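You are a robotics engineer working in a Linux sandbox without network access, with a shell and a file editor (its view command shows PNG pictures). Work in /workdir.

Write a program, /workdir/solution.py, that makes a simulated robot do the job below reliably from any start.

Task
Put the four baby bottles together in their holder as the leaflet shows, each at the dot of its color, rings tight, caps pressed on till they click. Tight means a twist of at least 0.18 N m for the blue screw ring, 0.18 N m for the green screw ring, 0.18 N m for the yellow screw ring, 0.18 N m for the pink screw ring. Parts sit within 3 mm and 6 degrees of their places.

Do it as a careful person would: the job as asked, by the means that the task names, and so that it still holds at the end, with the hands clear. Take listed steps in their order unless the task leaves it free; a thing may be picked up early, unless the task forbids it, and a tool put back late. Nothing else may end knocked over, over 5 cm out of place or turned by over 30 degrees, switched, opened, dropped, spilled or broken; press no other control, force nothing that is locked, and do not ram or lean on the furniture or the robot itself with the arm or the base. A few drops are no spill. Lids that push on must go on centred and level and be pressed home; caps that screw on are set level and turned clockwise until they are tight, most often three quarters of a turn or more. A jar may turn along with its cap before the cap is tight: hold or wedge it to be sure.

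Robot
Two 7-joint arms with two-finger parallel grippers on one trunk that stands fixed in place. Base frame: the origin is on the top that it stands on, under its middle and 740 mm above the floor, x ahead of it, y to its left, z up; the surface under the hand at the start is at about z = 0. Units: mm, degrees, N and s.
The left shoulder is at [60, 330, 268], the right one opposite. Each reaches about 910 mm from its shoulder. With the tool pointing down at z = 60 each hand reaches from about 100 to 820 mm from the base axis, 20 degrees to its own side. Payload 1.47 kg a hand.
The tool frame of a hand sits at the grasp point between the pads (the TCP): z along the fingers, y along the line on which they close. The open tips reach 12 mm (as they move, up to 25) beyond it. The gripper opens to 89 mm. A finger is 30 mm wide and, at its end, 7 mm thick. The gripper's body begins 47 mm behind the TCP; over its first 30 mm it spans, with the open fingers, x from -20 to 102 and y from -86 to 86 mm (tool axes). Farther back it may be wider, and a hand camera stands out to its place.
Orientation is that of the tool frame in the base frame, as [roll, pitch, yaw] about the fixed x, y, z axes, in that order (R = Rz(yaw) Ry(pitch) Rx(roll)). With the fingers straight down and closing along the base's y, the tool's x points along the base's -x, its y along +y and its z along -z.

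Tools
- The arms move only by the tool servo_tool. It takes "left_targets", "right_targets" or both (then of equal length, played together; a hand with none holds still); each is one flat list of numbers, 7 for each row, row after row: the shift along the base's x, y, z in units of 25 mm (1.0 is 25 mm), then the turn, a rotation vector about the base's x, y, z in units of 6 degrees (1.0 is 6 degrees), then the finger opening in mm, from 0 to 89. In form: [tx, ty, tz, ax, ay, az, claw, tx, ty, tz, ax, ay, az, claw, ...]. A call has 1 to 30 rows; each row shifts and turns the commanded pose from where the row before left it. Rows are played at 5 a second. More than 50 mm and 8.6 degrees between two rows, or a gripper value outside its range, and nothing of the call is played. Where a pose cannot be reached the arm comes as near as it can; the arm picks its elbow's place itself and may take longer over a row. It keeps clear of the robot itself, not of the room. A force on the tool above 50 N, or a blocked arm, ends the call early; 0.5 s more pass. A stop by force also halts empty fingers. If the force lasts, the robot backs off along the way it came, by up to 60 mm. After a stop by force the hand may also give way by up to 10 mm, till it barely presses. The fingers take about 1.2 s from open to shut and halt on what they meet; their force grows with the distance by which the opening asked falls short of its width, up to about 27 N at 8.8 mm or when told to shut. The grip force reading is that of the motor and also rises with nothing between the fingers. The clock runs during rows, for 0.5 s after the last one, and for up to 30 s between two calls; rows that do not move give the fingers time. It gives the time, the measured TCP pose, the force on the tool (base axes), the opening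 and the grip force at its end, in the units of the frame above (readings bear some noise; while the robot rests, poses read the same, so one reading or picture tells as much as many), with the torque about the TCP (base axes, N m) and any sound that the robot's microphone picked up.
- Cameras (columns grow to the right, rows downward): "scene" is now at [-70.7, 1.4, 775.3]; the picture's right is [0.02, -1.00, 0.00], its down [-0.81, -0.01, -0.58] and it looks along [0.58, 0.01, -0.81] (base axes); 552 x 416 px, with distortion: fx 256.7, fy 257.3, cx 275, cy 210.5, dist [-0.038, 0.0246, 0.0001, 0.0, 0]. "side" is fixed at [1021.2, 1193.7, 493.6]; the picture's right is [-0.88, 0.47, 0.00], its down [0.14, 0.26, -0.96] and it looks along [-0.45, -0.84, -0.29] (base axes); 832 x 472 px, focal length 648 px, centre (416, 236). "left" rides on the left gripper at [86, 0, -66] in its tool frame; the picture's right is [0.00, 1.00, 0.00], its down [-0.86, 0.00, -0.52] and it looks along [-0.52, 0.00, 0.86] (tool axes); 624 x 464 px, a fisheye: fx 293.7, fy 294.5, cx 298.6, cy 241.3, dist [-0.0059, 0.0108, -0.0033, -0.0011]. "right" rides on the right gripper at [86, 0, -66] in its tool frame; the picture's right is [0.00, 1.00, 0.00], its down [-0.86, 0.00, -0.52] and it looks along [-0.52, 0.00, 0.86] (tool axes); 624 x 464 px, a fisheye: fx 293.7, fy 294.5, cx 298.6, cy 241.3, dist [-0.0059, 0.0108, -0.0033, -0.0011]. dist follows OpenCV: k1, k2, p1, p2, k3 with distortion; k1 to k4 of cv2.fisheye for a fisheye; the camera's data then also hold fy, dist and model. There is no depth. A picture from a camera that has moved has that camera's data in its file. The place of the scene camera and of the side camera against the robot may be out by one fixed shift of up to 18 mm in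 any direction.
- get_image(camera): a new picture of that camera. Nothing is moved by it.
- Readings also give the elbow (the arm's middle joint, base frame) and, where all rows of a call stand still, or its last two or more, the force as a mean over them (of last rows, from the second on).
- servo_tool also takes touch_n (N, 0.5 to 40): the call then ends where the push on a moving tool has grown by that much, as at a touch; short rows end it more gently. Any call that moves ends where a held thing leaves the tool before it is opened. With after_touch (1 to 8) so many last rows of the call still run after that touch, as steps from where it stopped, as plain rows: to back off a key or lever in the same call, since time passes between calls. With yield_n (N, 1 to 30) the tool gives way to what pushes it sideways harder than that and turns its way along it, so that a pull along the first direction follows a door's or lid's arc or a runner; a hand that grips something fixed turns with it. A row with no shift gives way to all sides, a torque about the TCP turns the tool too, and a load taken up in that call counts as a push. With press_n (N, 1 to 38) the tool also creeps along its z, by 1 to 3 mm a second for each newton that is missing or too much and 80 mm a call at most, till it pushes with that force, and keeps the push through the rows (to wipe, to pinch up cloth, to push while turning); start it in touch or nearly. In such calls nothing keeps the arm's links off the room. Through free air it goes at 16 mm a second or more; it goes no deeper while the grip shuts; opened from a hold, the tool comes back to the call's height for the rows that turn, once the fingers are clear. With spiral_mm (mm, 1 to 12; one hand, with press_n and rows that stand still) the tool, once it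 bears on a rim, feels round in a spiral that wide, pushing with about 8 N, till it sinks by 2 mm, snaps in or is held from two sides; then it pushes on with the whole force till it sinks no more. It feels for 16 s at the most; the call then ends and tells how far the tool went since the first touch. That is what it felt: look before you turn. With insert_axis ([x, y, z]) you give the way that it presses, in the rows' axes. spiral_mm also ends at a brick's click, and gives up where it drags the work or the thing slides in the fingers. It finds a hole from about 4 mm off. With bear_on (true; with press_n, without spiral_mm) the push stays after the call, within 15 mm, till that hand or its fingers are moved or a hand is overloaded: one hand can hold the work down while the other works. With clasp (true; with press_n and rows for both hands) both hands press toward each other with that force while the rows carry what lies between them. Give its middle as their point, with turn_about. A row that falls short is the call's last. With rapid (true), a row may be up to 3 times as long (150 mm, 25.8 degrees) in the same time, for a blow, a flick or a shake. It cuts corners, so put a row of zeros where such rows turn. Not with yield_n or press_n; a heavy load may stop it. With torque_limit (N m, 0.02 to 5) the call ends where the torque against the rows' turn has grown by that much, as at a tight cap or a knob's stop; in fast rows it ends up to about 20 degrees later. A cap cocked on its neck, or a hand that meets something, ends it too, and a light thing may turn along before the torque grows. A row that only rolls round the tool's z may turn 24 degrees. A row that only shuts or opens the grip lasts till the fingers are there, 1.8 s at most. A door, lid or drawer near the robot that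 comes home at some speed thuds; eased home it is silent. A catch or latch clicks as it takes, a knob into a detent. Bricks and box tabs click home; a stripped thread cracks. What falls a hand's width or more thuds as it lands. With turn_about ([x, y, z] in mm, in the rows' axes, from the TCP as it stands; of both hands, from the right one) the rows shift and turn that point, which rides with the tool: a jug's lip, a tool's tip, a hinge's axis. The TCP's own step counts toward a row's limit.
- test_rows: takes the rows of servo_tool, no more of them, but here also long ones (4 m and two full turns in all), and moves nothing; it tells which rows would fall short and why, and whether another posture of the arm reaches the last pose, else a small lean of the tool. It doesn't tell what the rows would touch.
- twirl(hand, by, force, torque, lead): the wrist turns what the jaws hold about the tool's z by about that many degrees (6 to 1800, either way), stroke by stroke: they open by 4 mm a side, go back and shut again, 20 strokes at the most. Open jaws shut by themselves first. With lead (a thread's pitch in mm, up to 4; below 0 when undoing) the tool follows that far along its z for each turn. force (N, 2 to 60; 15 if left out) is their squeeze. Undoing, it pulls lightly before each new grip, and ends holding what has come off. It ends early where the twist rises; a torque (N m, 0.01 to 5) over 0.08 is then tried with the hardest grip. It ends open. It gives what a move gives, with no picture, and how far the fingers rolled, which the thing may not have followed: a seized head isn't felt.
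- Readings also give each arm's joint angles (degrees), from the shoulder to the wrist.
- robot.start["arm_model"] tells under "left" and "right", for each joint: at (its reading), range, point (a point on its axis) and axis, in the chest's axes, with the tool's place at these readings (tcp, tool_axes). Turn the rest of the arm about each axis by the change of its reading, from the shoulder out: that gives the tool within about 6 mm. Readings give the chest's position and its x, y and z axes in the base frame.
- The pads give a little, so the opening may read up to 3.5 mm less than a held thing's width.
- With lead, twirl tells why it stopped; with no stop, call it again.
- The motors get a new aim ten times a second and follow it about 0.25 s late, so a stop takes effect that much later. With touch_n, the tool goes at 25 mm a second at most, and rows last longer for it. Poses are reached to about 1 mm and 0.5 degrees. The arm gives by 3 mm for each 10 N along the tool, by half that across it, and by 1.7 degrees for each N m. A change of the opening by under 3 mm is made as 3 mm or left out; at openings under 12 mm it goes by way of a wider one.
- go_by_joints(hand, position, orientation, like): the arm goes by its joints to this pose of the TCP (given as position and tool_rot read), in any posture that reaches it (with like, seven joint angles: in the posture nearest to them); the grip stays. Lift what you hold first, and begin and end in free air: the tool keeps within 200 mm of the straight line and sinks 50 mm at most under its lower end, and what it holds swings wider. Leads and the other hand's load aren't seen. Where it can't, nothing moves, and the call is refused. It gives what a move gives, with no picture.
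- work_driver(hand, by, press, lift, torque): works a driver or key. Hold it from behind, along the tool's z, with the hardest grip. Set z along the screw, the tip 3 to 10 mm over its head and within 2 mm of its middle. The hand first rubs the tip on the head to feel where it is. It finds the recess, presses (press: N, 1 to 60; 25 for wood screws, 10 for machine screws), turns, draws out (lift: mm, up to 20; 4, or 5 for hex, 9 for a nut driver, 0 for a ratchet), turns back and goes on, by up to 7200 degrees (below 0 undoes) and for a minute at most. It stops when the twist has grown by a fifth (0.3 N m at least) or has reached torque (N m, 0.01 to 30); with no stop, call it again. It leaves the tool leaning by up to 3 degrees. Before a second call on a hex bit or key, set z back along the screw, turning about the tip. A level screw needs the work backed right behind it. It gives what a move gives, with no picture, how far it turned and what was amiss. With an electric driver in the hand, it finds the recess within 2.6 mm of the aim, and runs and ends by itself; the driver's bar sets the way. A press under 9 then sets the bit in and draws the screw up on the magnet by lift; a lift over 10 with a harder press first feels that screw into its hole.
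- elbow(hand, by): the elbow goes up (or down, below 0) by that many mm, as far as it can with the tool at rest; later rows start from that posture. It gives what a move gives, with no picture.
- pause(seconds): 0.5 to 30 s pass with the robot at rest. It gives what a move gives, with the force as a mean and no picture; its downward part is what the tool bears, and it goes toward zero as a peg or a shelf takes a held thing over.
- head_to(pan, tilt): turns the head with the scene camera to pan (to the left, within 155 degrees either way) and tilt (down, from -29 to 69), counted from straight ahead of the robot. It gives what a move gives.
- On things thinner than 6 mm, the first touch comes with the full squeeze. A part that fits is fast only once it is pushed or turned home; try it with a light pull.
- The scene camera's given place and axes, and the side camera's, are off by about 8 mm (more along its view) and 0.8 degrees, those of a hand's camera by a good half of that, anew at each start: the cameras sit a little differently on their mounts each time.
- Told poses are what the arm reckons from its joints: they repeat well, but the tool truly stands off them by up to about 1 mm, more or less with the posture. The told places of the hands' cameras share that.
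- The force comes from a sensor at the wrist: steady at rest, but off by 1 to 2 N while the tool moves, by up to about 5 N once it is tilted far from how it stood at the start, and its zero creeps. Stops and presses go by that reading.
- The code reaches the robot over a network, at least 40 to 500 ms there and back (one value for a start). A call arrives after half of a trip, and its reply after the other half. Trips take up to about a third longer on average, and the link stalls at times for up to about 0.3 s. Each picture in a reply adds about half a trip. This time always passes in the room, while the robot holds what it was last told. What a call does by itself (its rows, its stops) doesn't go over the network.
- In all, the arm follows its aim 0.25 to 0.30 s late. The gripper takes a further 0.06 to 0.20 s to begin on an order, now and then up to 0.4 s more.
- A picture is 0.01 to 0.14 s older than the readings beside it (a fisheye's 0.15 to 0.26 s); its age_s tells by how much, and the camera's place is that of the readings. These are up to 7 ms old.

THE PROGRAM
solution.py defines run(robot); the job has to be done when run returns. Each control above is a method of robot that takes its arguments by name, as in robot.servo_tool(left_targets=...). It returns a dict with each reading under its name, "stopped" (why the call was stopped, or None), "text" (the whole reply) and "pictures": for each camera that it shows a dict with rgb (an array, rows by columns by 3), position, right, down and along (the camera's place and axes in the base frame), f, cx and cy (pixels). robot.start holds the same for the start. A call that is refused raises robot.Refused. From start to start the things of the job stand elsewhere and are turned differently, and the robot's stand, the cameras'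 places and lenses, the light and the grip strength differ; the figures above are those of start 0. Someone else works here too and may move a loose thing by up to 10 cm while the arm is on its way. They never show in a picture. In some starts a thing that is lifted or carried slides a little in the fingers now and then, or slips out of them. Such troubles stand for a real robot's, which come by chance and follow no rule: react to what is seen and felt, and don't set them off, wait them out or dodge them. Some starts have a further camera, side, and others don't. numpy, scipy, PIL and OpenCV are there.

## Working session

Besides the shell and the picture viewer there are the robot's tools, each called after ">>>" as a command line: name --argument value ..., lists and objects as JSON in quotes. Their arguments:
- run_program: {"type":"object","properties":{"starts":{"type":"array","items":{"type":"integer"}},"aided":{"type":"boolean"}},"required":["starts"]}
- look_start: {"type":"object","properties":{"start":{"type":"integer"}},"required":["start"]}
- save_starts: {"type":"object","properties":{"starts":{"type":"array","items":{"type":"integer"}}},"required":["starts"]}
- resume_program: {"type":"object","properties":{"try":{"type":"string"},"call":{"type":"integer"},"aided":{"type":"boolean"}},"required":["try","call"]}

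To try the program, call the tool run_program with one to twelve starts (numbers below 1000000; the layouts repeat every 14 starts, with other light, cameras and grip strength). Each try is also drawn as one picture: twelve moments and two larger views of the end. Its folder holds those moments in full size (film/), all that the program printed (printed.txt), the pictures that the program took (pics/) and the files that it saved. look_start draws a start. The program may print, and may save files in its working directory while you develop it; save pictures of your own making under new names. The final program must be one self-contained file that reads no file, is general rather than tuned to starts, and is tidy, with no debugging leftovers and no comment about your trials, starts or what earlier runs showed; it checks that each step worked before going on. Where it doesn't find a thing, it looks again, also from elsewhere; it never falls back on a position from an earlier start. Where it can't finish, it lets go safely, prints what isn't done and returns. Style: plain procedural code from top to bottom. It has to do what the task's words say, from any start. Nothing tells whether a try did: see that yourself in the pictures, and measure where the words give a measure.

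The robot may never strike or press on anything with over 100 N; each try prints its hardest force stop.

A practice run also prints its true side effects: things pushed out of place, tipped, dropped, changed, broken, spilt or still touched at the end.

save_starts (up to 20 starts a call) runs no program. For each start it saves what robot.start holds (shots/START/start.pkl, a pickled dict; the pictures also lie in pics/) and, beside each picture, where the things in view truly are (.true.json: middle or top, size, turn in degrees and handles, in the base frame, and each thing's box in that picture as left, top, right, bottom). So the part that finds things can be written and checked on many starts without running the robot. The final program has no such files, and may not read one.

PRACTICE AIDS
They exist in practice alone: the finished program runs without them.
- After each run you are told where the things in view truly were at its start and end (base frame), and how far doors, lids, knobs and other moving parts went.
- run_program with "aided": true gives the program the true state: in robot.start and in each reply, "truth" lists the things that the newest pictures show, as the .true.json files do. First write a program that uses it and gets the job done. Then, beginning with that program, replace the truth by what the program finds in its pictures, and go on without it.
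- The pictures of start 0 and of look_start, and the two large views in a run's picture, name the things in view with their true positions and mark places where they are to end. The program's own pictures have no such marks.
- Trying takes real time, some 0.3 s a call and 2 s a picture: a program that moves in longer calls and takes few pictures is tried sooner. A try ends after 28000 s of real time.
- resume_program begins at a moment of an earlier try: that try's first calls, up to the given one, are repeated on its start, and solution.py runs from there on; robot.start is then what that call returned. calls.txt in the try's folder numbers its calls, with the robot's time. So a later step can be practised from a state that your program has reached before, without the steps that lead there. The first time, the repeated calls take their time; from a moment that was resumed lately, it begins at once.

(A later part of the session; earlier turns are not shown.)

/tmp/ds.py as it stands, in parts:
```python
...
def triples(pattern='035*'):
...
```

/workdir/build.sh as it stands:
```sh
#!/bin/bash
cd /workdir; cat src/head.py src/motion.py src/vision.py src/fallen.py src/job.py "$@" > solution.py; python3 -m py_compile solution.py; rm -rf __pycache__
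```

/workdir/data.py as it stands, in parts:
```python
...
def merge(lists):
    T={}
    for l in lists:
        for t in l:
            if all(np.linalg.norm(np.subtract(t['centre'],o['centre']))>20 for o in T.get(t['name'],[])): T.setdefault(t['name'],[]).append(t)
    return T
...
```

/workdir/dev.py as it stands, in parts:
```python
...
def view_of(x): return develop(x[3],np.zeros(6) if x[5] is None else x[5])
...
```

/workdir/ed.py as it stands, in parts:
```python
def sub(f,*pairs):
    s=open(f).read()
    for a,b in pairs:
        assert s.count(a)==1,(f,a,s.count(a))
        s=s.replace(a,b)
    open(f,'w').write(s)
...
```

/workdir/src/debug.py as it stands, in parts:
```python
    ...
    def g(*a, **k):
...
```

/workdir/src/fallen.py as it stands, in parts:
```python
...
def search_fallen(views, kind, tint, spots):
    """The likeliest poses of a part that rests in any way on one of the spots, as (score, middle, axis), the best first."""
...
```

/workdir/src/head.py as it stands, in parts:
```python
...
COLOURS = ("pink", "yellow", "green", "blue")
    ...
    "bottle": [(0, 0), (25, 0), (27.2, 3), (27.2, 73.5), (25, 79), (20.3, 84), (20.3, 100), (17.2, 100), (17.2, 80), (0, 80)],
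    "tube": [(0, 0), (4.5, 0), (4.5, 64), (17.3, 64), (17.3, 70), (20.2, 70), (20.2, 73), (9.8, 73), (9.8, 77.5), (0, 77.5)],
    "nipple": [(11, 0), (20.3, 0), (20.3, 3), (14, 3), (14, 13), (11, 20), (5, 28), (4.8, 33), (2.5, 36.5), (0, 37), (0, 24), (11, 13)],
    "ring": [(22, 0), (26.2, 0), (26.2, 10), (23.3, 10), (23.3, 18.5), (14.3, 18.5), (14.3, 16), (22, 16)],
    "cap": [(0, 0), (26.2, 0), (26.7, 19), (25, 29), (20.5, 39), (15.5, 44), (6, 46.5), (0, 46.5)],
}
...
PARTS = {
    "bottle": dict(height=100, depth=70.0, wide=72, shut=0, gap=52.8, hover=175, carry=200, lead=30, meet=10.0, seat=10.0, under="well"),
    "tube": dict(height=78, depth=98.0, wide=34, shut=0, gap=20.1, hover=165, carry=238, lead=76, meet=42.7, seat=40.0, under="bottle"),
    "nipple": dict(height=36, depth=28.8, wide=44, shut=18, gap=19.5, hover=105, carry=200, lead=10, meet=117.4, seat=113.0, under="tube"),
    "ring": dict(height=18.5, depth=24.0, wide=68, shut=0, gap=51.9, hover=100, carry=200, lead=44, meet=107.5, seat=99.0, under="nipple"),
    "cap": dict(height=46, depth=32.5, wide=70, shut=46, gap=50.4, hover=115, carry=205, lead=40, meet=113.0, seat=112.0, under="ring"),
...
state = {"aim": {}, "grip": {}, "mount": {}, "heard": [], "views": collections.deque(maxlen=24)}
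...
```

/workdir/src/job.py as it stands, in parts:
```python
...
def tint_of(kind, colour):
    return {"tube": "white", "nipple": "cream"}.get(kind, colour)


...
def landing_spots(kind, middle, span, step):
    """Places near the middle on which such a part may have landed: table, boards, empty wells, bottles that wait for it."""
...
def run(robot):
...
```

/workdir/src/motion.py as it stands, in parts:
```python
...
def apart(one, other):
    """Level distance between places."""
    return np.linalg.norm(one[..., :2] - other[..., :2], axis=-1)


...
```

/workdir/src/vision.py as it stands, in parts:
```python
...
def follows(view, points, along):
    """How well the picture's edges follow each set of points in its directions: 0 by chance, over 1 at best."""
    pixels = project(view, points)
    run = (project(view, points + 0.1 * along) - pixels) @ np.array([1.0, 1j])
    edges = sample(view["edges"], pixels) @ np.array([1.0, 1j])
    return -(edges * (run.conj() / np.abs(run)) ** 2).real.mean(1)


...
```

```bash
cd /workdir && cat src/job.py
```

```text
# ---------------------------------------------------------------- finding the holder and the parts

def dot_rows(view, order):
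    """Sets of dots that lie in a row as the holder's do, each as {number in the row: (pixel, place)}."""
    found = view.setdefault("dots", None) or dots(view)
    view["dots"] = found
    for first, last in itertools.combinations(range(4), 2):
        for (_, one), (_, other) in itertools.product(found[order[first]], found[order[last]]):
            if abs(apart(one, other) / (last - first) - DOT_PITCH) < 5.0:
                places = one + np.outer(np.arange(4) - first, other - one) / (last - first)
                yield {k: dot for k in range(4) for dot in found[order[k]] if apart(dot[1], places[k]) < 4.0}


def wells_from(view, row):
    """The four wells and the bearing from them to their dots, reckoned from the dot nearest to the camera."""
    angle = bearing(row[min(row)][1] - row[max(row)][1]) - 90.0
    nearest = min(row, key=lambda k: apart(row[k][1], view["eye"]))
    places = row[nearest][1] + np.outer(nearest - np.arange(4), at(DOT_PITCH * heading(angle + 90.0), 0.0))
    return places - at(DOT_TO_WELL * heading(angle), 0.0), wrap(angle)


def spot_holder(view):
    """Note where the holder is and, the first time, the order of its colours; returns the dots seen."""
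    if "order" not in state:
        options = [(np.mean([fit(view, "well", place, 4.0)[1] for place in wells_from(view, row)[0]]), order)
                   for order in itertools.permutations(COLOURS) for row in list(dot_rows(view, order))[:1] if len(row) == 4]
        if not options or max(options)[0] < 0.5:
            return None
        state["order"] = max(options)[1]
    row = max(dot_rows(view, state["order"]), key=len, default={})
    if len(row) < 3:
        return None
    state["wells"], state["facing"] = wells_from(view, row)
    return row


def well(colour):
    return state["wells"][state["order"].index(colour)]


def survey():
    """Yield views of the table from one place after another."""
    for hand, radius, angle in (("left", 400, -8), ("right", 380, -10), ("right", 500, 28), ("left", 500, -30),
                                ("right", 340, 45), ("left", 340, -45), ("right", 520, 0), ("left", 460, 10)):
        state["grip"][hand] = OPEN
        try:
            park(OTHER[hand])
            travel(hand, around(hand, radius, angle, PARK_Z), 0.0)
        except Trouble:
            withdraw()
        state["views"].append(look(hand))
        yield state["views"][-1]


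def find_holder():
    if not any(spot_holder(view) for view in survey()):
        raise Trouble("the holder was not found")


def calibrate(hand):
    """Find how the camera really sits on the hand, from the holder's dots seen from three sides."""
    park(OTHER[hand])
    for _ in range(3):
        facing, seen = state["facing"], []
        middle = state["wells"].mean(0)[:2] + 41.0 * heading(facing) + SIDE[hand] * 40.0 * heading(facing + 90.0)
        for z, yaw in ((240.0, 60.0), (240.0, -60.0), (280.0, 0.0), (150.0, 0.0)):
            travel(hand, within(hand, at(middle, z), 260.0, 620.0), facing + yaw)
            view = look(hand)
            seen += [(view, k, pixel) for k, (pixel, _) in (spot_holder(view) or {}).items()]

        def misses(guess):
            places = at(guess[6:8], DOT_Z) - np.outer(np.arange(4), at(DOT_PITCH * heading(guess[8] + 90.0), 0.0))
            off = [project(mounted(view, guess[:6]), places[k]) - pixel for view, k, pixel in seen]
            return np.concatenate([*off, guess[:3] * 0.04, guess[3:6] * 0.3])

        if len(seen) >= 12:
            first = state["wells"][0][:2] + DOT_TO_WELL * heading(state["facing"])
            best = least_squares(misses, np.r_[np.zeros(6), first, state["facing"]])
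            if best.fun[:-6].std() < 0.7:
                state["mount"][hand] = best.x[:6]
                return
        else:
            find_holder()
    raise Trouble(f"the {hand} camera could not be calibrated")


def tint_of(kind, colour):
    return {"tube": "white", "nipple": "cream"}.get(kind, colour)


def loose(kind, place):
    """Whether a part could be waiting at this place."""
    return (apart(state["wells"], place).min() > 55.0 and min(apart(SHOULDER[hand], place) for hand in HANDS) < REACH)


def sightings(kind, colour):
    """Yield places where the part may stand: first from the latest views, the clearest first, then from new ones."""
    tint, latest = tint_of(kind, colour), list(state["views"])[::-1]
    for least, views in ((0.8, latest), (0.5, latest), (0.5, survey())):
        for view in views:
            if (kind, tint) not in view["hits"]:
                view["hits"][kind, tint] = search(view, kind, tint)
            hits = [(min(score, 0.85) + score / 10 - apart(place, well(colour)) / 2000.0, place)
                    for score, place in view["hits"][kind, tint] if score > least and loose(kind, place)]
            for _, place in sorted(hits, key=lambda hit: -hit[0]):
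                if all(other != kind or apart(place, gone) > 30.0 for other, gone in view["gone"]):
                    yield place


def forget(kind, place):
    """The views taken so far are out of date at this place."""
    for view in state["views"]:
        view["gone"].append((kind, place))


def clear_yaw(hand, place, wish, low):
    """The yaw nearest to the wish that suits the wrist and, for a low grip, keeps the gripper off the bottles."""
    def merit(yaw):
        x, y = ((state["wells"] - place) @ upright(yaw))[:, :2].T
        gaps = np.hypot(np.maximum(np.abs(x - 41.0) - 61.0, 0.0), np.maximum(np.abs(y) - 86.0, 0.0))
        return low * min(gaps.min(), 50.0) - abs(wrap(yaw - wish)) / 10.0

    least, most = yaw_range(hand, place)
    more = 0.0 if cramped(hand, place) else 40.0
    return max(np.arange(least - more, most + more, 2.0), key=merit)


def close_look(hand, kind, guesses, yaw):
    """Look at the part from just above it; returns the guess of its foot that both views bear out best, or None."""
    part = PARTS[kind]
    above = within(hand, guesses[0][0] + (part["height"] + tip(part["wide"]) + 12.0) * UP)
    move(hand, above, upright(yaw), step=10.0, rest=1, touch_n=6.0)
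    view = look(hand)
    fits = [(*fit(view, kind, guess, 3.0), guess, before) for guess, before in guesses]
    place, score, *_ = max(fits, key=lambda item: item[1] + item[3] - apart(item[0], item[2]) / 10.0 + item[0][2] / 100.0)
    return place if score > 0.6 else None


def hover(hand, kind, colour, place, wish):
    """Look for the part near the place, and go just above it; returns its foot, or None."""
    part, tint = PARTS[kind], tint_of(kind, colour)
    state["grip"][hand] = part["wide"]
    for _ in range(4):
        yaw = clear_yaw(hand, place, wish, part["depth"] < 60)
        travel(hand, at(place[:2] - 20.0 * heading(yaw), part["hover"]), yaw, work=place)
        view = look(hand)
        state["views"].append(view)
        spot_holder(view)
        hits = [(score if tint in COLOURS else min(score, 0.8) - apart(spot, place) / 1000.0, spot)
                for score, spot in search(view, kind, tint, 130.0, place) if score > 0.55 and loose(kind, spot)]
        if not hits:
            return None
        spot = max(hits, key=lambda hit: hit[0])[1]
        if apart(spot, place) < 15.0:
            foot = close_look(hand, kind, fit_heights(view, kind, spot), yaw)
            if foot is not None:
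                return foot
        if not reaches(hand, spot):
            return None
        place = spot
    return None


def overlook(hand, colour, z=SAFE_Z):
    """A view from above this well, wherever the holder now is, and the yaw for work there."""
    for _ in range(3):
        park(OTHER[hand])
        place = well(colour)
        least, most = yaw_range(hand, place)
        yaw = np.clip(state["facing"], least + 5.0, most - 5.0)
        travel(hand, at(place[:2] - 30.0 * heading(yaw), z), yaw, z, place)
        view = look(hand)
        if not spot_holder(view):
            if holding():
                travel(hand, within(hand, at(place[:2] - 30.0 * heading(yaw), PARK_Z), 260.0, 620.0), yaw)
                spot_holder(look(hand))
            else:
                find_holder()
        elif apart(well(colour), place) < 12.0:
            return view, yaw
    raise Trouble("the holder is not in sight")


def on_top(view, kind, colour, level="seat"):
    """Where this kind of part shows as the topmost one in the well, or None."""
    if kind == "well":
        place, score = fit(view, kind, at(well(colour), PLATE_Z), 3.0)
        return place if score > 0.7 else None
    under = PARTS[kind]["under"]
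    place, score = fit(view, kind, at(well(colour), PARTS[kind][level]), 3.0)
    rival = fit(view, under, at(well(colour), PARTS[under]["seat"] if under in PARTS else PLATE_Z), 3.0)[1]
    return place if score > max(0.7, rival - 0.2) else None


# ---------------------------------------------------------------- handling the parts

def pick(hand, kind, place):
    part = PARTS[kind]
    goal = within(hand, place + part["depth"] * UP)
    if kind == "tube":
        sink(hand, goal - 3.0 * UP, 3.0, 7.0)
        felt = reading(hand, "position")[2]
        move(hand, at(goal, felt + 0.8))
        blocked = abs(felt - goal[2]) > 2.5
    else:
        blocked = sink(hand, goal, 6.0)
    if blocked:
        raise Trouble(f"the fingers did not get round the {kind}")
    if abs(fingers(hand, part["shut"]) - part["gap"]) > 3.0:
        fingers(hand, part["wide"])
        raise Trouble(f"the fingers did not close on the {kind}")
    position, rotation = pose(hand)
    state["held"] = {"hand": hand, "kind": kind, "origin": place, "yaw": bearing(rotation[:, 0]), "lean": 0.0,
                     "gap": part["gap"], "foot": (place - position) @ rotation * [1.0, 0.0, 1.0]}
    rise(hand, part["carry"])
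    forget(kind, place)


def let_go():
    hand, gap = state["held"]["hand"], state["held"]["gap"]
    state["held"], state["left at"] = None, reading(hand, "position")
    fingers(hand, gap + 14.0)
    rise(hand, SAFE_Z)


def put_back():
    """Set the held part down at its resting place."""
    held = state["held"]
    hand, rotation = held["hand"], upright(held["yaw"], held["lean"])
    goal = held["origin"] - rotation @ held["foot"]
    above = at(goal, PARTS[held["kind"]]["carry"])
    travel(hand, above, held["yaw"], work=held["origin"])
    move(hand, above, rotation, rest=1)
    sink(hand, goal - 8.0 * UP, 3.0, 18.0)
    let_go()
    state["views"].append(look(hand))


def free_spot(hand):
    """A resting place on the table beyond the holder, and the yaw along the holder with which the hand leans clear."""
    ahead = (state["facing"] + 90.0) % 180.0 - 90.0
    return {"origin": at(state["wells"].mean(0)[:2] + 112.0 * heading(ahead), 0.0), "yaw": ahead - SIDE[hand] * 90.0}


def withdraw():
    """After trouble, get the hands up and clear, with what they still hold."""
    if not holding():
        state["held"] = None
    for hand in HANDS:
        state["aim"][hand] = pose(hand)
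        if state["held"] and state["held"]["hand"] == hand:
            rise(hand, PARTS[state["held"]["kind"]]["carry"])
        elif reading(hand, "position")[2] < SAFE_Z - 10.0:
            if reading(hand, "grasp_force") > 1.0 and reading(hand, "finger_gap") > 5.0:
                fingers(hand, min(reading(hand, "finger_gap") + 12.0, OPEN))
            rise(hand, SAFE_Z)


def hand_for(place, colour):
    """The hand that best reaches this place and, if possible, the well; the other one makes way."""
    hand = min(HANDS, key=lambda h: (not reaches(h, place), not reaches(h, well(colour)), cramped(h, place),
                                     cramped(h, well(colour)), apart(SHOULDER[h], place)))
    park(OTHER[hand])
    return hand


def fetch(kind, colour, wish):
    """Find a part that stands as it should and take it up; False if there is none."""
    for place in itertools.islice(sightings(kind, colour), 6):
        hand = hand_for(place, colour)
        forget(kind, place)
        seen = hover(hand, kind, colour, place, wish)
        if seen is not None:
            pick(hand, kind, seen)
            return True
        forget(kind, place)
    return False


# ---------------------------------------------------------------- standing a fallen part up

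def stack_tops():
    """The height of what stands in each well."""
    unders = [PARTS[state["next"][colour]]["under"] if state["next"][colour] else "cap" for colour in state["order"]]
    return np.array([PARTS[under]["seat"] + PARTS[under]["height"] if under in PARTS else WELL_Z for under in unders])


def landing_spots(kind, middle, span, step):
    """Places near the middle on which such a part may have landed: table, boards, empty wells, bottles that wait for it."""
    level = grid(at(middle, 0.0), span, step)
    gaps = apart(level[:, None], state["wells"])
    spots = [level[gaps[:, stack_tops() > WELL_Z].min(1, initial=np.inf) > 35.0] + PLATE_Z / 2 * UP]
    for gap, colour in zip(gaps.T, state["order"]):
        if state["next"][colour] == kind:
            spots.append(level[gap < 42.0] + (WELL_Z if kind == "bottle" else PARTS[kind]["meet"]) * UP)
    spots = np.concatenate(spots)
    return spots[np.min([apart(spots, SHOULDER[hand]) for hand in HANDS], 0) < REACH]


def inspect(kind, colour, place):
    """Look at a place from three sides; returns the likeliest poses of the part there as (score, middle, axis)."""
    hand, views = hand_for(place, colour), []
    state["grip"][hand] = OPEN
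    least, most = yaw_range(hand, place)
    for yaw in np.linspace(least + 15.0, most - 15.0, 3):
        travel(hand, at(place[:2] - 25.0 * heading(yaw), SAFE_Z), yaw, work=place)
        views.append(look(hand))
        spot_holder(views[-1])
    return search_fallen(views, kind, tint_of(kind, colour), landing_spots(kind, place, 70.0, 2.5))


def fallen_sightings(kind, colour):
    """Yield places where the part may lie: where it left the hand, then those that new views suggest."""
    if state["left at"] is not None:
        yield state["left at"]
    for view in survey():
        hits = search_fallen([view], kind, tint_of(kind, colour), landing_spots(kind, view["eye"], 280.0, 3.5))
        yield from (place for score, place, _ in hits[:3] if score > 0.7)


def find_fallen(kind, colour):
    """The middle and the axis of the part, however it rests."""
    best, seen = (LIKELY, None, None), []
    for place in fallen_sightings(kind, colour):
        if all(apart(place, other) > 40.0 for other in seen):
            seen.append(place)
            try:
                best = max([best, *inspect(kind, colour, place)], key=lambda item: item[0])
            except Trouble:
                withdraw()
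        if best[0] > CERTAIN:
            break
    if best[1] is None:
        raise Trouble(f"the {kind} was not found")
    return best[1:]


def clearance(positions, rotations, gap, floor):
    """How far the hand keeps off the floor and off what stands in the wells, in each of these poses."""
    balls = np.array(HAND + [(x, y * (gap / 2 + 4.0), tip(gap - 14.0) - 4.0, 4.0) for x in (-11.0, 11.0) for y in (-1.0, 1.0)])
    centres = positions[:, None] + balls[:, :3] @ rotations.transpose(0, 2, 1)
    gaps = np.maximum(centres[..., 2:] - stack_tops(), apart(centres[:, :, None], state["wells"]) - 29.0).min(2)
    return (np.minimum(gaps, centres[..., 2] - floor) - balls[:, 3]).min(1)


def plan_grip(hand, kind, middle, axis):
    """The pose for a grip across the part that is clear of all else and lets it be set down most nearly upright."""
    height, _, gap = WAISTS[kind]
    rolls, leans, backs = (values.reshape(-1, 1) for values in np.meshgrid(np.arange(36), np.arange(-175.0, 180.0, 5.0), np.arange(0.0, 28.0, 3.0)))
    closing = spokes(36)[rolls[:, 0], :2] @ np.linalg.svd([axis])[2][1:]
    pointing = np.sin(np.radians(leans)) * np.cross(axis, closing) - np.cos(np.radians(leans)) * axis
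    rotations = np.stack([np.cross(closing, pointing), closing, pointing], -1)
    positions = middle + (height - PARTS[kind]["height"] / 2) * axis - backs * pointing
    floor = middle[2] - rest_height(kind, axis[2])[0]
    clear = np.minimum(clearance(positions, rotations, gap + 14.0, floor), clearance(positions - 40.0 * pointing, rotations, gap + 14.0, floor))
    needed = np.degrees(np.arctan2(rotations[..., 0] @ axis, -pointing @ axis))
    slant = np.degrees(np.arccos(np.clip(-pointing[:, 2], -1.0, 1.0)))
    wrist = wrap(bearing(rotations[..., 0].T) - bearing(middle - SHOULDER[hand]))
    merit = (30.0 * np.minimum(clear, 2.0) - np.abs(needed - np.clip(needed, *LEANS)) - 0.3 * slant - 5.0 * np.maximum(slant - 35.0, 0.0)
             - 50.0 * np.abs(closing[:, 2]) - 0.5 * backs[:, 0] - 0.02 * np.abs(wrist) - 500.0 * (np.abs(wrist) > 160.0))
    for place, rotation in state["tried"]:
        merit -= 10.0 * (apart(place, middle) < 15.0) * np.maximum(25.0 - np.degrees(Rotation.from_matrix(rotations @ rotation.T).magnitude()), 0.0)
    return positions[merit.argmax()], rotations[merit.argmax()]


def pick_fallen(hand, kind, middle, axis):
    """Take the part as it rests; returns the tilt that it keeps when the tool leans as far as it may."""
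    _, shut, gap = WAISTS[kind]
    goal, rotation = plan_grip(hand, kind, middle, axis)
    state["tried"].append((middle, rotation))
    start = goal - 40.0 * rotation[:, 2]
    state["grip"][hand] = gap + 14.0
    travel(hand, at(start, SAFE_Z + 20.0), bearing(rotation[:, 0]), work=middle)
    move(hand, at(start, SAFE_Z + 20.0), rotation, rest=1)
    if sink(hand, start, 4.0) or move(hand, goal, rotation, step=3.0, rest=1, touch_n=4.0):
        move(hand, reading(hand, "position") - rotation[:, 2], rotation)
    if np.linalg.norm(reading(hand, "position") - goal) > 14.0 or abs(fingers(hand, shut) - gap) > 5.0:
        fingers(hand, gap + 14.0)
        move(hand, reading(hand, "position") - 40.0 * rotation[:, 2], rotation, step=10.0)
        raise Trouble(f"the fingers did not get round the fallen {kind}")
    position, rotation = pose(hand)
    needed = np.degrees(np.arctan2(axis @ rotation[:, 0], -axis @ rotation[:, 2]))
    state["held"] = {"hand": hand, "kind": kind, "gap": reading(hand, "finger_gap"), "lean": np.clip(needed, *LEANS), **free_spot(hand),
                     "foot": (middle - PARTS[kind]["height"] / 2 * axis - position) @ rotation * [1.0, 0.0, 1.0]}
    move(hand, at(position, PARTS[kind]["carry"]), rotation, step=20.0)
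    return abs(needed - state["held"]["lean"])


def recover(kind, colour, wish):
    """Find a part that has fallen, stand it up on the free spot and take it from there. A tube is kept as it is gripped."""
    for _ in range(4):
        middle, axis = find_fallen(kind, colour)
        hand, state["left at"] = hand_for(middle, colour), middle
        if axis[2] > 0.985 and apart(state["wells"], middle).min() > 70.0:
            seen = hover(hand, kind, colour, at(middle, PLATE_Z), wish)
            if seen is not None:
                return pick(hand, kind, seen)
        if pick_fallen(hand, kind, middle, axis) < 4.0 and kind == "tube":
            return None
        put_back()
    raise Trouble(f"the {kind} could not be stood up")


# ---------------------------------------------------------------- putting the bottles together

def lower(hand, kind, goal):
    """Lower the held part till it bears, feeling to each side if it stops early; returns how far it stays short."""
    bottom = goal - (0.0 if kind == "nipple" else SLIDE) * UP
    if not sink(hand, goal + 4.0 * UP, 12.0 if kind in ("bottle", "ring") else 4.0):
        sink(hand, bottom, 5.0, 0.0 if kind in ("bottle", "ring") else 30.0)
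    for aside in (*2.0 * spokes(4), np.zeros(3)):
        z = reading(hand, "position")[2]
        if z < goal[2] + 3.0 or kind in ("bottle", "nipple"):
            break
        move(hand, at(goal + aside, z + 3.0), state["aim"][hand][1], rest=1)
        sink(hand, bottom + aside, 5.0, 30.0)
    return reading(hand, "position")[2] - goal[2]


def set_on(colour):
    """Set the held part on what stands in this well, and let go."""
    hand, kind = state["held"]["hand"], state["held"]["kind"]
    part = PARTS[kind]
    view, yaw = overlook(hand, colour, part["carry"])
    target = on_top(view, part["under"], colour)
    if target is None:
        raise Trouble(f"the place for the {kind} does not show")
    rotation = upright(state["held"]["yaw"] if state["held"]["lean"] > 20.0 else yaw, state["held"]["lean"])
    goal = at(target, part["meet"]) - rotation @ state["held"]["foot"]
    move(hand, at(goal, reading(hand, "position")[2]), rotation, step=15.0, rest=1)
    move(hand, goal + part["lead"] * UP, rotation, step=15.0, rest=1)
    short = lower(hand, kind, goal)
    if short > SLIDE:
        raise Trouble(f"the {kind} met something {short:.0f} mm over its place")
    let_go()


def press_home(hand, kind, axis, yaw):
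    """Push a tube or a cap home with the shut fingertips."""
    part = PARTS[kind]
    home = part["seat"] + part["height"] + tip(0.0)
    fingers(hand, 0.0)
    move(hand, at(axis, home + 12.0), upright(yaw), step=15.0, rest=2)
    zero = reading(hand, "ft_force")[2]
    sink(hand, at(axis, home - 4.0), 4.0, 10.0)
    position = at(axis, reading(hand, "position")[2])
    press(hand, position, yaw, FIRM, zero)
    z = reading(hand, "position")[2]
    ease(hand, position, yaw)
    rise(hand, SAFE_Z)
    if z > home + 1.0 or (kind == "cap" and not any("snap" in sound for sound in state["heard"])):
        raise Trouble(f"the {kind} did not go home")


def regrip(hand, axis, z, yaw):
    """Open, roll back to this yaw and take the ring by its upper step, the fingertips just over its ledge."""
    fingers(hand, 58.0)
    roll(hand, yaw)
    for _ in range(4):
        if move(hand, at(axis, z), upright(yaw), step=5.0, rest=1, touch_n=10.0):
            break
        gap = fingers(hand, 0.0)
        if abs(gap - RING_STEP) < 2.5:
            return z
        fingers(hand, 58.0)
        z += 2.0 if gap > RING_STEP else -3.0
    raise Trouble("the fingers did not close on the ring")


def stroke(hand, position, yaw, end, force, zero):
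    """Push the gripped ring down and turn it from one yaw to the other; returns why it stopped and how far it sank."""
    position = press(hand, position, yaw, force, zero)
    before = reading(hand, "position")[2]
    angles = np.linspace(0.0, end - yaw, int(abs(end - yaw) / 8.0) + 2)[1:]
    path = [loaded(hand, position + THREAD * angle / 360.0 * UP, yaw + angle, force) for angle in angles]
    stopped = play(hand, path, torque_limit=TWIST)
    z = reading(hand, "position")[2]
    if not stopped:
        ease(hand, at(position, z), end)
    return stopped, before - z


def screw_ring(hand, colour, axis):
    """Turn the ring down till it is tight. The push keeps the bottle from turning along."""
    least, most = yaw_range(hand, axis)
    tight = PARTS["ring"]["seat"] + LEDGE_GRIP
    state["grip"][hand] = 58.0
    move(hand, at(axis, SAFE_Z - 20.0), step=15.0, rest=2)
    zero = reading(hand, "ft_force")[2]
    for _ in range(int(1200.0 / (most - least))):
        z = regrip(hand, axis, state["ring"][colour] + LEDGE_GRIP, most)
        last = z - THREAD * (most - least) / 360.0 < tight + 1.5
        stopped, sunk = stroke(hand, at(axis, z), most, least, FIRM if last else 20.0, zero)
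        state["ring"][colour] = z - sunk - LEDGE_GRIP
        if stopped and "torque" in stopped and z - sunk < tight + 2.0:
            fingers(hand, 58.0)
            rise(hand, SAFE_Z)
            return
    raise Trouble("the ring did not come tight")


def fasten(hand, kind, colour):
    """See that the part is on its bottle and make it fast; False if it is not there."""
    if not reaches(hand, well(colour)) or (kind in ("tube", "ring", "cap") and apart(SHOULDER[hand], well(colour)) > STRONG):
        hand = OTHER[hand]
    state["grip"][hand] = max(state["grip"][hand], 58.0)
    view, yaw = overlook(hand, colour)
    axis = on_top(view, kind, colour, "seat" if kind == "nipple" else "meet")
    if axis is not None and kind == "ring":
        screw_ring(hand, colour, axis)
    if axis is not None and kind in ("tube", "cap"):
        press_home(hand, kind, axis, yaw)
    return axis is not None


def bring(kind, colour, wish):
    """Get the part into a hand that reaches its well, if need be by way of the free spot."""
    for _ in range(2):
        if state["left at"] is not None or not fetch(kind, colour, wish):
            recover(kind, colour, wish)
        hand = state["held"]["hand"]
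        if reaches(hand, well(colour)):
            return
        state["held"]["origin"] = free_spot(hand)["origin"]
        put_back()
    raise Trouble(f"no hand gets the {kind} to the {colour} well")


def mount(kind, colour):
    """Fetch one part, set it on its bottle and make it fast, trying again after trouble; returns what went wrong, or None."""
    state["heard"], state["left at"], hand, placed, wrong = [], None, None, False, None
    for attempt in range(10):
        try:
            if holding() and attempt % 2 == 0:
                put_back()
            if holding() or not placed:
                if not holding():
                    bring(kind, colour, 40.0 * (attempt // 2))
                hand, placed = state["held"]["hand"], True
                state["ring"][colour] = PARTS["ring"]["meet"]
                set_on(colour)
            placed = fasten(hand, kind, colour)
            if placed:
                return None
            wrong = f"the {kind} does not show on its bottle"
        except Trouble as trouble:
            wrong = str(trouble)
            withdraw()
    if holding():
        put_back()
    return wrong


def assemble():
    find_holder()
    for hand in HANDS[::-1]:
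        calibrate(hand)
    for kind, following in zip(PARTS, [*PARTS, None][1:]):
        for number in (3, 0, 2, 1):
            colour = state["order"][number]
            if state["next"][colour] == kind:
                wrong = mount(kind, colour)
                if wrong:
                    print(f"{colour} bottle: {wrong}")
                else:
                    state["next"][colour] = following


def run(robot):
    state.update(robot=robot, last=robot.start, model=robot.start["arm_model"], held=None, tried=[], next=dict.fromkeys(COLOURS, "bottle"), ring={})
    for hand in HANDS:
        state["grip"][hand], state["aim"][hand] = OPEN, pose(hand)
    try:
        assemble()
        for hand in HANDS:
            park(hand)
    except (Trouble, robot.Refused) as trouble:
        print(f"stopped: {trouble}")
    for colour, kind in state["next"].items():
        if kind:
            print(f"not done: the {colour} bottle, from its {kind} on")
```

```bash
cd /workdir && cat ed.py py sm.sh lg.sh rc.sh; echo ------; cat dev.py; echo -----; cat /tmp/ds.py; ls -la /tmp/*.py /tmp/*.pkl | tail -30; ls runs | tail -30; df -h /workdir /tmp | cat
```

```text
def sub(f,*pairs):
    s=open(f).read()
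    for a,b in pairs:
        assert s.count(a)==1,(f,a,s.count(a))
        s=s.replace(a,b)
    open(f,'w').write(s)
def cut(f,a,b,new):
    s=open(f).read(); i=s.index(a); j=s.index(b,i) if b else len(s); open(f,'w').write(s[:i]+new+s[j:])
#!/bin/bash
cd /workdir; PYTHONPATH=/workdir:$PYTHONPATH python3 "$@"
#!/bin/bash
# summary of runs: sm.sh PREFIX
for r in runs/$1*; do echo "== $r $(tail -1 $r/log.txt | cut -d' ' -f1)s $(cat $r/printed.txt | tr '\n' ';' | cut -c1-300)"
awk '/>mount/{j=$3" "$4} /!trouble|Trace|Error|SLID|thud|crack|>hand_over|>put_back|blocked|left the tool/{print $1,j,substr($0,index($0,$2))}' $r/log.txt | sed 's/\[-\?1[78][0-9.]*,[-0-9.]*,/[/; s/stopped in row [0-9]* ([a-z]* hand): //' | cut -c1-${2:-150} | head -${3:-14}; done
#!/bin/bash
sed 's/({\.\.} /(/; s/stopped in row [0-9]* ([a-z]* hand): //; s/the force on the tool changed by as much as was asked/TOUCH/; s/^\([0-9]*\) */\1 /; s/\[-\?180.0,/[180,/' runs/$1/log.txt | cut -c1-${2:-200}
#!/bin/bash
# recovery story of a run: rc.sh RUN [from] [to] [width]
awk -v a=${2:-0} -v b=${3:-99999} '$1>=a && $1<=b' runs/$1/log.txt | grep -E 'DROP|RESULT|SF 3|PLAN|!trouble|<pick_fallen|\.pick_fallen.*(stopped|reach)|>put_back|<hover|<fasten|<lower|Error|thud' | sed 's/^\([0-9]*\) */\1 /; s/stopped in row [0-9]* ([a-z]* hand): //; s/the force on the tool changed by as much as was asked/TOUCH/; s/\.[0-9]\([],]\)/\1/g; s/ cpu[0-9]*//; s/ Mz [-0-9.]*//; s/the fingers did not get round the fallen/MISS/' | awk '{k=$2 $3 $4 $5; if (k!=p || $2!="!trouble") print; p=k}' | cut -c1-${4:-130}
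------
from data import *
for f in ('head','motion','vision','fallen','job'): exec(open(f'src/{f}.py').read())
np.set_printoptions(precision=2,suppress=True,linewidth=200)
def rec(path):
    T,r=pickle.load(open(path,'rb')); return things(T),r
def calib(pics,verbose=True):
    vs=[develop(p,np.zeros(6)) for p in pics]; ob=[dots(v) for v in vs]
    P=np.array([np.median([d[1] for o in ob for d in o[c]],0) for c in COLOURS])
    obs=[(v,i,d[0]) for v,o in zip(vs,ob) for i,c in enumerate(COLOURS) for d in o[c] if np.linalg.norm(d[1]-P[i])<15]
    def row(p): return at(p[6:8],DOT_Z)+np.outer(DOT_PITCH*np.array([1.5,.5,-.5,-1.5]),at(heading(p[8]),0))
    def res(p): return np.r_[np.concatenate([project(mounted(v,p[:6]),row(p)[i])-px for v,i,px in obs]),p[:6]*0.15/np.array([4,4,4,.5,.5,.5])]
    r=least_squares(res,np.r_[np.zeros(6),P.mean(0)[:2],bearing(P[0]-P[3])])
    if verbose: print('cal',r.x,len(obs),'rms',r.fun[:-6].std().round(2))
    return r.x[:6],r.x[6:]
def overlay(v,kind,p,lean=np.eye(3),size=360,draw=True):
    pts,_=outlines(v,kind,p[None],48); px=project(v,pts[0]); c=(px.max(0)+px.min(0))/2; s=size/(np.ptp(px,axis=0).max()*1.25)
    M=np.array([[s,0,size/2-s*c[0]],[0,s,size/2-s*c[1]]]); im=cv2.warpAffine(v['told']['rgb'],M,(size,size),flags=cv2.INTER_CUBIC)
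    im=np.clip(im*(235./max(60,np.percentile(im,99))),0,255).astype(np.uint8)[...,::-1].copy()
    if draw:
        for q in px: cv2.circle(im,tuple(np.round((M@[*q,1])*8).astype(int).tolist()),8,(0,0,255),-1,cv2.LINE_AA,3)
    return im
def montage(ims,cols,out='a'):
    while len(ims)%cols: ims.append(np.zeros_like(ims[0]))
    cv2.imwrite(f'v/{out}.png',np.vstack([np.hstack(ims[i:i+cols]) for i in range(0,len(ims),cols)]))
def run_rec(r): return pickle.load(open(f'runs/{r}/rec.pkl','rb'))
def view_of(x): return develop(x[3],np.zeros(6) if x[5] is None else x[5])
def fit3(v,kind,p):
    p=fit_height(v,kind,p,p[2]+np.arange(-8,9,2.))[0]
    r=minimize(lambda q:-match(v,kind,q[None])[0],p,method='Nelder-Mead',options={'initial_simplex':p+np.vstack([np.zeros(3),np.eye(3)*.7]),'xatol':.02,'fatol':1e-4})
    return r.x,-r.fun
SKIN['well']=(30,22)
def overlay2(v,kind,m,a,size=200,text=''):
    px=project(v,contour(v,kind,m[None],a[None])[0][0]); c=(px.max(0)+px.min(0))/2; s=size/(np.ptp(px,axis=0).max()*1.4)
    M=np.array([[s,0,size/2-s*c[0]],[0,s,size/2-s*c[1]]]); im=cv2.warpAffine(v['told']['rgb'],M,(size,size),flags=cv2.INTER_CUBIC)
    im=np.clip(im*(235./max(60,np.percentile(im,99))),0,255).astype(np.uint8)[...,::-1].copy()
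    for q in px: cv2.circle(im,tuple(np.round((M@[*q,1])*8).astype(int).tolist()),6,(0,0,255),-1,cv2.LINE_AA,3)
    cv2.putText(im,text,(2,12),0,0.4,(255,0,0),1); return im
-----
from dev import *
def triples(pattern='035*'):
    out=[]
    for r in sorted(glob.glob('runs/'+pattern)):
        R=run_rec(os.path.basename(r)); i=0; seen=set()
        while i<len(R)-2:
            if all(x[0] and x[0][-1]=='inspect' for x in R[i:i+3]) and np.ptp([x[4][0][:2]+25*x[4][1][:2,0] for x in R[i:i+3]],axis=0).max()<8:
                p=R[i][4][0]+25*R[i][4][1][:,0]; key=(R[i][1],*np.round(p[:2]/12).tolist())
                if key not in seen: out.append((os.path.basename(r),i,R[i][1],p,R[i:i+3])); seen.add(key)
                i+=3
            else: i+=1
    return out
if __name__=='__main__':
    T=triples(); pickle.dump(T,open('/tmp/triples.pkl','wb')); import collections; print(collections.Counter(t[2][0] for t in T))
-rw-r--r-- 1 agent agent      2287 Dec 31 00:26 /tmp/a.py
-rw-r--r-- 1 agent agent      1597 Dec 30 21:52 /tmp/drop.py
-rw-r--r-- 1 agent agent      1040 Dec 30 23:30 /tmp/drop2.py
-rw-r--r-- 1 agent agent      1010 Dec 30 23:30 /tmp/drop3.py
-rw-r--r-- 1 agent agent       745 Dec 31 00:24 /tmp/ds.py
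-rw-r--r-- 1 agent agent       895 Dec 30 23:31 /tmp/e.py
-rw-r--r-- 1 agent agent       965 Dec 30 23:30 /tmp/f.py
-rw-r--r-- 1 agent agent       302 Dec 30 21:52 /tmp/k2.py
-rw-r--r-- 1 agent agent        20 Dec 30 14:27 /tmp/only.py
-rw-r--r-- 1 agent agent       811 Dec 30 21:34 /tmp/tr.py
-rw-r--r-- 1 agent agent 431346674 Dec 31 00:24 /tmp/triples.pkl
-rw-r--r-- 1 agent agent       911 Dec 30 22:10 /tmp/v.py
-rw-r--r-- 1 agent agent      3362 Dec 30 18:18 /tmp/x1.py
-rw-r--r-- 1 agent agent      2133 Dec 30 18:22 /tmp/x2.py
-rw-r--r-- 1 agent agent      1227 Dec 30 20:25 /tmp/x3.py
-rw-r--r-- 1 agent agent      2126 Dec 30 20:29 /tmp/x4.py
-rw-r--r-- 1 agent agent      1136 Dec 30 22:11 /tmp/x5.py
030_start151
030_start152
030_start153
030_start158
030_start160
031_start145
031_start161
031_start162
031_start164
031_start165
031_start166
032_start145
033_start145
033_start159
033_start168
033_start169
033_start170
033_start171
033_start172
033_start174
033_start175
033_start176
033_start177
033_start178
035_start161
035_start162
035_start164
035_start165
035_start166
035_start175
Filesystem      Size  Used Avail Use% Mounted on
/dev/vda        252G  8.4G   73G  11% /
/dev/vda        252G  8.4G   73G  11% /
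```

```bash
cd /workdir && cat /tmp/a.py; echo ----; cat /tmp/f.py; cat data.py
```

```text
from dev import *
T=pickle.load(open('/tmp/triples.pkl','rb')); C={k:[] for k in PARTS}; done=set()
for r,i,(kind,c),p,X in T:
    for n,ts in merge([x[9] for x in X]).items():
        for t in ts:
            key=(r,kind,t['tilt']//5,*np.round(np.array(t['centre'])/5).tolist())
            if kind in n and 'holder' not in n and (kind!='bottle' or 'baby' in n) and (kind in('tube','nipple') or c in n) and apart(np.array(t['centre']),p)<45 and key not in done and len(C[kind])<9 and (t['tilt']>20 or sum(x[3]['tilt']<=20 for x in C[kind])<2):
                done.add(key); vs=[view_of(x) for x in X]; h=rest_height(kind,np.cos(np.radians(t['tilt'])))[0]
                F=[f for f in search_fallen(vs,kind,tint_of(kind,c),grid(np.array(t['centre'])-h*UP,5.,2.5)) if abs(np.degrees(np.arccos(f[2][2]))-t['tilt'])<15]
                if F: C[kind].append(([{k:v[k] for k in('told','eye','axes','edges')} for v in vs],F[0][1],F[0][2],t))
def quick(vs,kind,m,a):
    N=np.vstack([np.zeros(5),np.eye(5),-np.eye(5)])
    for step in (1,1,1,.5,.5,.5,.3,.3):
        M=m+step*N[:,:3]; A=unit(a+step/30*N[:,3:]@np.linalg.svd([a])[2][1:]); s=np.mean([follows(v,*contour(v,kind,M,A)) for v in vs],0); m,a=M[s.argmax()],A[s.argmax()]
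    return s.max(),m,a
def total(kind):
    contours.cache_clear(); F=[quick(vs,kind,m,a) for vs,m,a,t in C[kind]]
    return np.mean([f[0] for f in F]),np.mean([f[1][2]-x[3]['centre'][2] for f,x in zip(F,C[kind])])
G={'tube':[([1,2],0),([3,4],0),([2,3],1),([5,6],0),([4,5],1),([6,7],1),([7,8],0),([8,9],1)],
   'ring':[([1,2],0),([3,4],0),([5,6],0),([0,7],0),([2,3],1),([4,5],1),([6,7],1)],
   'nipple':[([0,11],0),([1,2],0),([2,3],1),([3,4],0),([5],0),([6,7],0)],
   'cap':[([1],0),([2],0),([3],0),([4],0),([5],0),([6,7],1)],
   'bottle':[([2,3],0),([3],1),([4],0),([5],1),([5,6],0),([7,8],0)]}
for kind,gs in G.items():
    W=np.array(WALLS[kind],float); WALLS[kind]=W.copy(); best=total(kind); print(kind,len(C[kind]),'before',np.round(best,2))
    for idx,col in gs:
        for d in (.5,-.5):
            for _ in range(4):
                V=W.copy(); V[idx,col]+=d; WALLS[kind]=V; s=total(kind)
                if s[0]<best[0]+.004: break
                W,best=V,s
    print('  after',np.round(best,2),[tuple(x) for x in W.round(1).tolist()],flush=True)
----
from dev import *
import time,sys
R=run_rec('031_start'+sys.argv[1]); idx=[i for i,x in enumerate(R) if 'end' in x[0]]
T=merge([R[i][9] for i in idx]); vs=[view_of(R[idx[k]]) for k in (2,3,4)]
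ims=[]
for kind,cols in (('bottle',('green','yellow')),('tube',(None,)),('nipple',(None,)),('ring',COLOURS),('cap',COLOURS)):
    for c in cols:
        t=time.time(); F=search_fallen(vs,kind,tint_of(kind,c),grid(np.array([450,0,5.]),260.,3.5)); seen=[]
        for s,m,a in F:
            if any(apart(m,o)<15 for o in seen) or len(seen)>=(1 if c else 6): continue
            seen.append(m); tr=[t for n,ts in T.items() if kind in n for t in ts if apart(np.array(t['centre']),m)<20]
            tilt=np.degrees(np.arccos(a[2])); ims.append(overlay2(vs[0],kind,m,a,text=f'{kind} {c} {s:.2f} {tilt:.0f}'))
            print(kind,c,f'{s:.2f}',m.round(),round(tilt),'|',*[(np.round(m-t['centre']).tolist(),t['tilt']) for t in tr[:1]],f'{time.time()-t:.1f}s')
montage(ims,6)
import pickle, json, glob, os, numpy as np, cv2
COL=('pink','yellow','green','blue')
def things(T):
    """name -> list of foot positions, with the unlisted rings and caps filled in from the grid"""
    out={}
    for n,ts in T.items():
        for t in ts:
            c=np.array([*t['centre'][:2],t['foot_top_z'][0]])
            if 'baby bottle' in n: out['bottle',n.split()[0]]=[c]
            elif 'tube' in n: out.setdefault(('tube',None),[]).append(c)
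            elif 'nipple' in n: out.setdefault(('nipple',None),[]).append(c)
            elif 'holder' in n: out['holder']=(c,t['yaw'])
            elif n=='blue screw ring':
                for k,dy in zip(('green','pink','blue','yellow'),(-168,-84,0,84)): out['ring',k]=[c+[0,dy,0]]
                for k,dy in zip(('yellow','blue','pink','green'),(-168,-84,0,84)): out['cap',k]=[c+[-86,dy,0]]
    return out
def merge(lists):
    T={}
    for l in lists:
        for t in l:
            if all(np.linalg.norm(np.subtract(t['centre'],o['centre']))>20 for o in T.get(t['name'],[])): T.setdefault(t['name'],[]).append(t)
    return T
def shot(s):
    st=pickle.load(open(f'shots/{s}/start.pkl','rb'))
    T=merge([json.load(open(f))['things'] for f in glob.glob(f'shots/{s}/pics/*.true.json')])
    return things(T),st
SHOTS=sorted(int(x) for x in os.listdir('shots'))
```

```bash
cd /workdir && cp -r src /tmp/src_035 && cat > /tmp/e1.py <<'EOF'
from ed import *
sub('src/head.py',
('''    "tube": [(0, 0), (4.5, 0), (4.5, 64), (17.3, 64), (17.3, 70), (20.2, 70), (20.2, 73), (9.8, 73), (9.8, 77.5), (0, 77.5)],''',
 '''    "tube": [(0, 0), (3.5, 0), (3.5, 65), (17.3, 65), (17.3, 70), (20.2, 70), (20.2, 73), (9.3, 73), (9.3, 77), (0, 77)],'''),
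('(11, 20), (5, 28), (4.8, 33), (2.5, 36.5), (0, 37), (0, 24)','(11, 20), (5.5, 28), (5.3, 33), (2.5, 36.5), (0, 37), (0, 24)'),
('''[(22, 0), (26.2, 0), (26.2, 10), (23.3, 10), (23.3, 18.5), (14.3, 18.5), (14.3, 16), (22, 16)]''',
 '''[(20.5, 0), (26.2, 0), (26.2, 11), (23.3, 11), (23.3, 17.5), (14.8, 17.5), (14.8, 16), (20.5, 16)]'''),
('(26.2, 0), (26.7, 19), (25, 29)','(26.2, 0), (26.2, 19), (25, 29)'))
sub('src/vision.py',('(run.conj() / np.abs(run)) ** 2','(run.conj() / (np.abs(run) + 1e-9)) ** 2'))
EOF
./py /tmp/e1.py
cat > /tmp/g.py <<'EOF'
from dev import *
import sys,time
T=pickle.load(open('/tmp/triples.pkl','rb')); out=[]
for r,i,(kind,c),p,X in T:
    vs=[view_of(x) for x in X]; state['wells']=X[-1][6]; state['order']=COLOURS
    state['next']={k:kind for k in COLOURS}
    if kind!='bottle': state['next'].update(yellow='bottle',green='bottle')
    if kind in('nipple','ring','cap'): state['next'].update(blue='nipple',pink='nipple')
    F=search_fallen(vs,kind,tint_of(kind,c),landing_spots(kind,p,70.,2.5))
    tr=[t for n,ts in merge([x[9] for x in X]).items() for t in ts if kind in n and 'holder' not in n and (kind!='bottle' or 'baby' in n) and (kind in('tube','nipple') or c in n)]
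    out.append((r,i,kind,c,p,F,tr,state['wells']))
pickle.dump(out,open('/tmp/g.pkl','wb'))
EOF
time ./py /tmp/g.py
```

```text
real	6m32.964s
user	6m32.249s
sys	0m1.324s
```

```bash
cd /workdir && cat > /tmp/h.py <<'EOF'
from dev import *
O=pickle.load(open('/tmp/g.pkl','rb'))
for kind in PARTS:
    good=[];bad=[];miss=[];amb=[]
    for r,i,k,c,p,F,tr,W in O:
        if k!=kind: continue
        def ok(f): 
            t=np.degrees(np.arccos(f[2][2])); return [u for u in tr if np.linalg.norm(np.array(u['centre'])-f[1])<9 and abs(t-u['tilt'])<20]
        near=lambda f:[u for u in tr if np.linalg.norm(np.array(u['centre'])-f[1])<25]
        tl=lambda f:round(np.degrees(np.arccos(f[2][2])))
        g=[f for f in F if ok(f)]; b=[f for f in F if not near(f)]; a=[f for f in F if near(f) and not ok(f)]
        if g: good.append(f'{g[0][0]:.2f}/t{tl(g[0])}')
        if b and b[0][0]>.55: bad.append(f'{b[0][0]:.2f}/t{tl(b[0])}/z{b[0][1][2]:.0f}/w{apart(W,b[0][1]).min():.0f}')
        if a and (not g or a[0][0]>g[0][0]): amb.append(f'{r[-3:]}:{i} {a[0][0]:.2f}/t{tl(a[0])} vs {g[0][0] if g else 0:.2f} true t{near(a[0])[0]["tilt"]} d{np.linalg.norm(np.array(near(a[0])[0]["centre"])-a[0][1]):.0f}')
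        if not g and not a and any(apart(np.array(u['centre']),p)<60 for u in tr): miss.append((r[-3:],i,[(u['centre'],u['tilt']) for u in tr if apart(np.array(u['centre']),p)<60]))
    print('==',kind); print('good',*sorted(good)); print('bad',*sorted(bad)[::-1]); print('amb',amb); print('miss',miss)
EOF
./py /tmp/h.py
```

```text
== bottle
good 0.89/t100 0.94/t2 0.98/t0 1.01/t0 1.02/t90 1.03/t94 1.04/t89 1.08/t0 1.10/t89 1.13/t89 1.14/t0 1.14/t79 1.16/t0 1.17/t12 1.18/t90 1.20/t0 1.39/t90
bad 0.78/t82/z33/w89 0.75/t89/z39/w96 0.64/t85/z41/w107 0.61/t94/z31/w91 0.61/t93/z30/w242 0.61/t90/z26/w6 0.60/t98/z30/w106 0.60/t83/z32/w90 0.58/t94/z32/w88 0.58/t91/z27/w12 0.58/t87/z29/w262 0.56/t77/z37/w289 0.55/t91/z27/w129
amb ['175:147 0.49/t90 vs 0.00 true t90 d9']
miss []
== tube
good 0.76/t84 0.78/t81 0.79/t88 0.82/t74 0.84/t76 0.95/t85 0.96/t76 0.96/t84 0.97/t83 0.99/t10 1.22/t2 1.31/t13 1.31/t5 1.40/t3 1.53/t7 1.54/t8 1.67/t2
bad 1.41/t11/z51/w306 1.12/t6/z77/w3 1.02/t5/z77/w2 1.01/t13/z76/w7 0.98/t8/z76/w5 0.95/t10/z77/w5 0.82/t2/z77/w2 0.82/t16/z39/w14 0.76/t17/z38/w13 0.72/t6/z46/w2 0.70/t7/z46/w4 0.69/t17/z40/w11 0.68/t19/z79/w9 0.67/t4/z46/w4 0.67/t3/z48/w7 0.66/t20/z37/w13 0.66/t19/z38/w8 0.64/t9/z77/w4 0.64/t19/z42/w14 0.64/t18/z47/w13 0.63/t7/z77/w4 0.62/t82/z15/w121 0.61/t96/z27/w185 0.61/t86/z28/w173 0.61/t76/z12/w60 0.61/t4/z47/w7 0.61/t11/z41/w7 0.60/t80/z18/w161 0.60/t15/z48/w20 0.58/t16/z39/w7 0.57/t97/z35/w166 0.57/t74/z22/w77 0.57/t172/z40/w7 0.56/t99/z37/w177 0.56/t81/z14/w418
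amb ['165:174 0.57/t115 vs 0.00 true t77 d24', '165:215 0.78/t87 vs 0.00 true t77 d10']
miss []
== nipple
good 1.24/t115 1.26/t114 1.29/t54 1.40/t116 1.43/t1 1.45/t3 1.46/t20 1.48/t25 1.52/t28 1.53/t2 1.56/t1 1.56/t4 1.74/t2
bad 0.84/t91/z19/w365 0.77/t74/z24/w105 0.72/t90/z26/w296 0.66/t103/z18/w144 0.59/t60/z147/w38 0.56/t89/z28/w62
amb []
miss []
== ring
good 0.73/t91 0.98/t91 1.15/t88 1.46/t4 1.49/t177 1.51/t153 1.51/t154 1.55/t1 1.61/t179 1.62/t2 1.62/t3 1.63/t2 1.68/t2
bad 1.56/t178/z10/w107 1.54/t179/z12/w83 0.93/t11/z24/w113 0.92/t14/z24/w120 0.89/t134/z34/w28 0.87/t139/z33/w30 0.85/t30/z33/w204 0.84/t29/z33/w186 0.83/t143/z32/w34 0.79/t140/z33/w34 0.76/t94/z27/w43 0.75/t162/z16/w121 0.74/t100/z26/w600 0.73/t101/z33/w601 0.72/t41/z34/w77 0.70/t101/z35/w601 0.69/t18/z28/w64 0.69/t100/z37/w602 0.69/t100/z33/w601 0.68/t100/z26/w600 0.67/t132/z35/w121 0.61/t49/z35/w117
amb ['162:70 0.79/t14 vs 0.00 true t0 d18']
miss []
== cap
good 0.96/t17 1.18/t22 1.37/t177 1.38/t171 1.41/t141 1.44/t177 1.45/t177 1.48/t178 1.49/t178 1.51/t177 1.52/t177 1.53/t140 1.59/t178
bad 1.41/t178/z23/w32 1.09/t4/z35/w76 1.07/t14/z32/w134 1.02/t23/z39/w122 1.01/t13/z29/w127 0.98/t10/z39/w131 0.95/t9/z26/w126 0.80/t160/z24/w33 0.65/t139/z25/w21 0.64/t26/z44/w102 0.64/t113/z26/w88 0.60/t114/z25/w92 0.58/t114/z31/w687 0.58/t113/z26/w91 0.55/t116/z25/w93
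amb ['161:237 1.26/t148 vs 0.96 true t0 d12']
miss []
```

```bash
cd /workdir && python3 -c "
from PIL import Image
import glob
ims=[Image.open(f'shots/{s}/pics/000_scene.png').convert('RGB') for s in (0,5,7,3)]
W,H=ims[0].size
m=Image.new('RGB',(W*2,H*2))
for i,im in enumerate(ims): m.paste(im,(i%2*W,i//2*H))
m.save('v/a.png')
"; ls shots/0/pics; python3 -c "
import json
for s in (0,5,7,3):
    T=json.load(open(f'/workdir/shots/{s}/pics/000_scene.true.json'))['things']
    print(s,[(t['name'][:12],t['centre'],t.get('size')) for t in T if not any(k in t['name'] for k in ('tube','nipple','ring','cap','baby'))])
"
```

```text
000_left.json
000_left.png
000_left.true.json
000_right.json
000_right.png
000_right.true.json
000_scene.json
000_scene.png
000_scene.true.json
000_side.json
000_side.png
000_side.true.json
0 [('bottle holde', [452.0, -4.0, 16.0], [344.0, 90.0, 32.0])]
5 [('bottle holde', [198.0, -252.0, 16.0], [344.0, 90.0, 32.0])]
7 [('bottle holde', [411.0, -1.0, 16.0], [344.0, 90.0, 32.0])]
3 [('bottle holde', [456.0, -1.0, 16.0], [344.0, 90.0, 32.0])]
```

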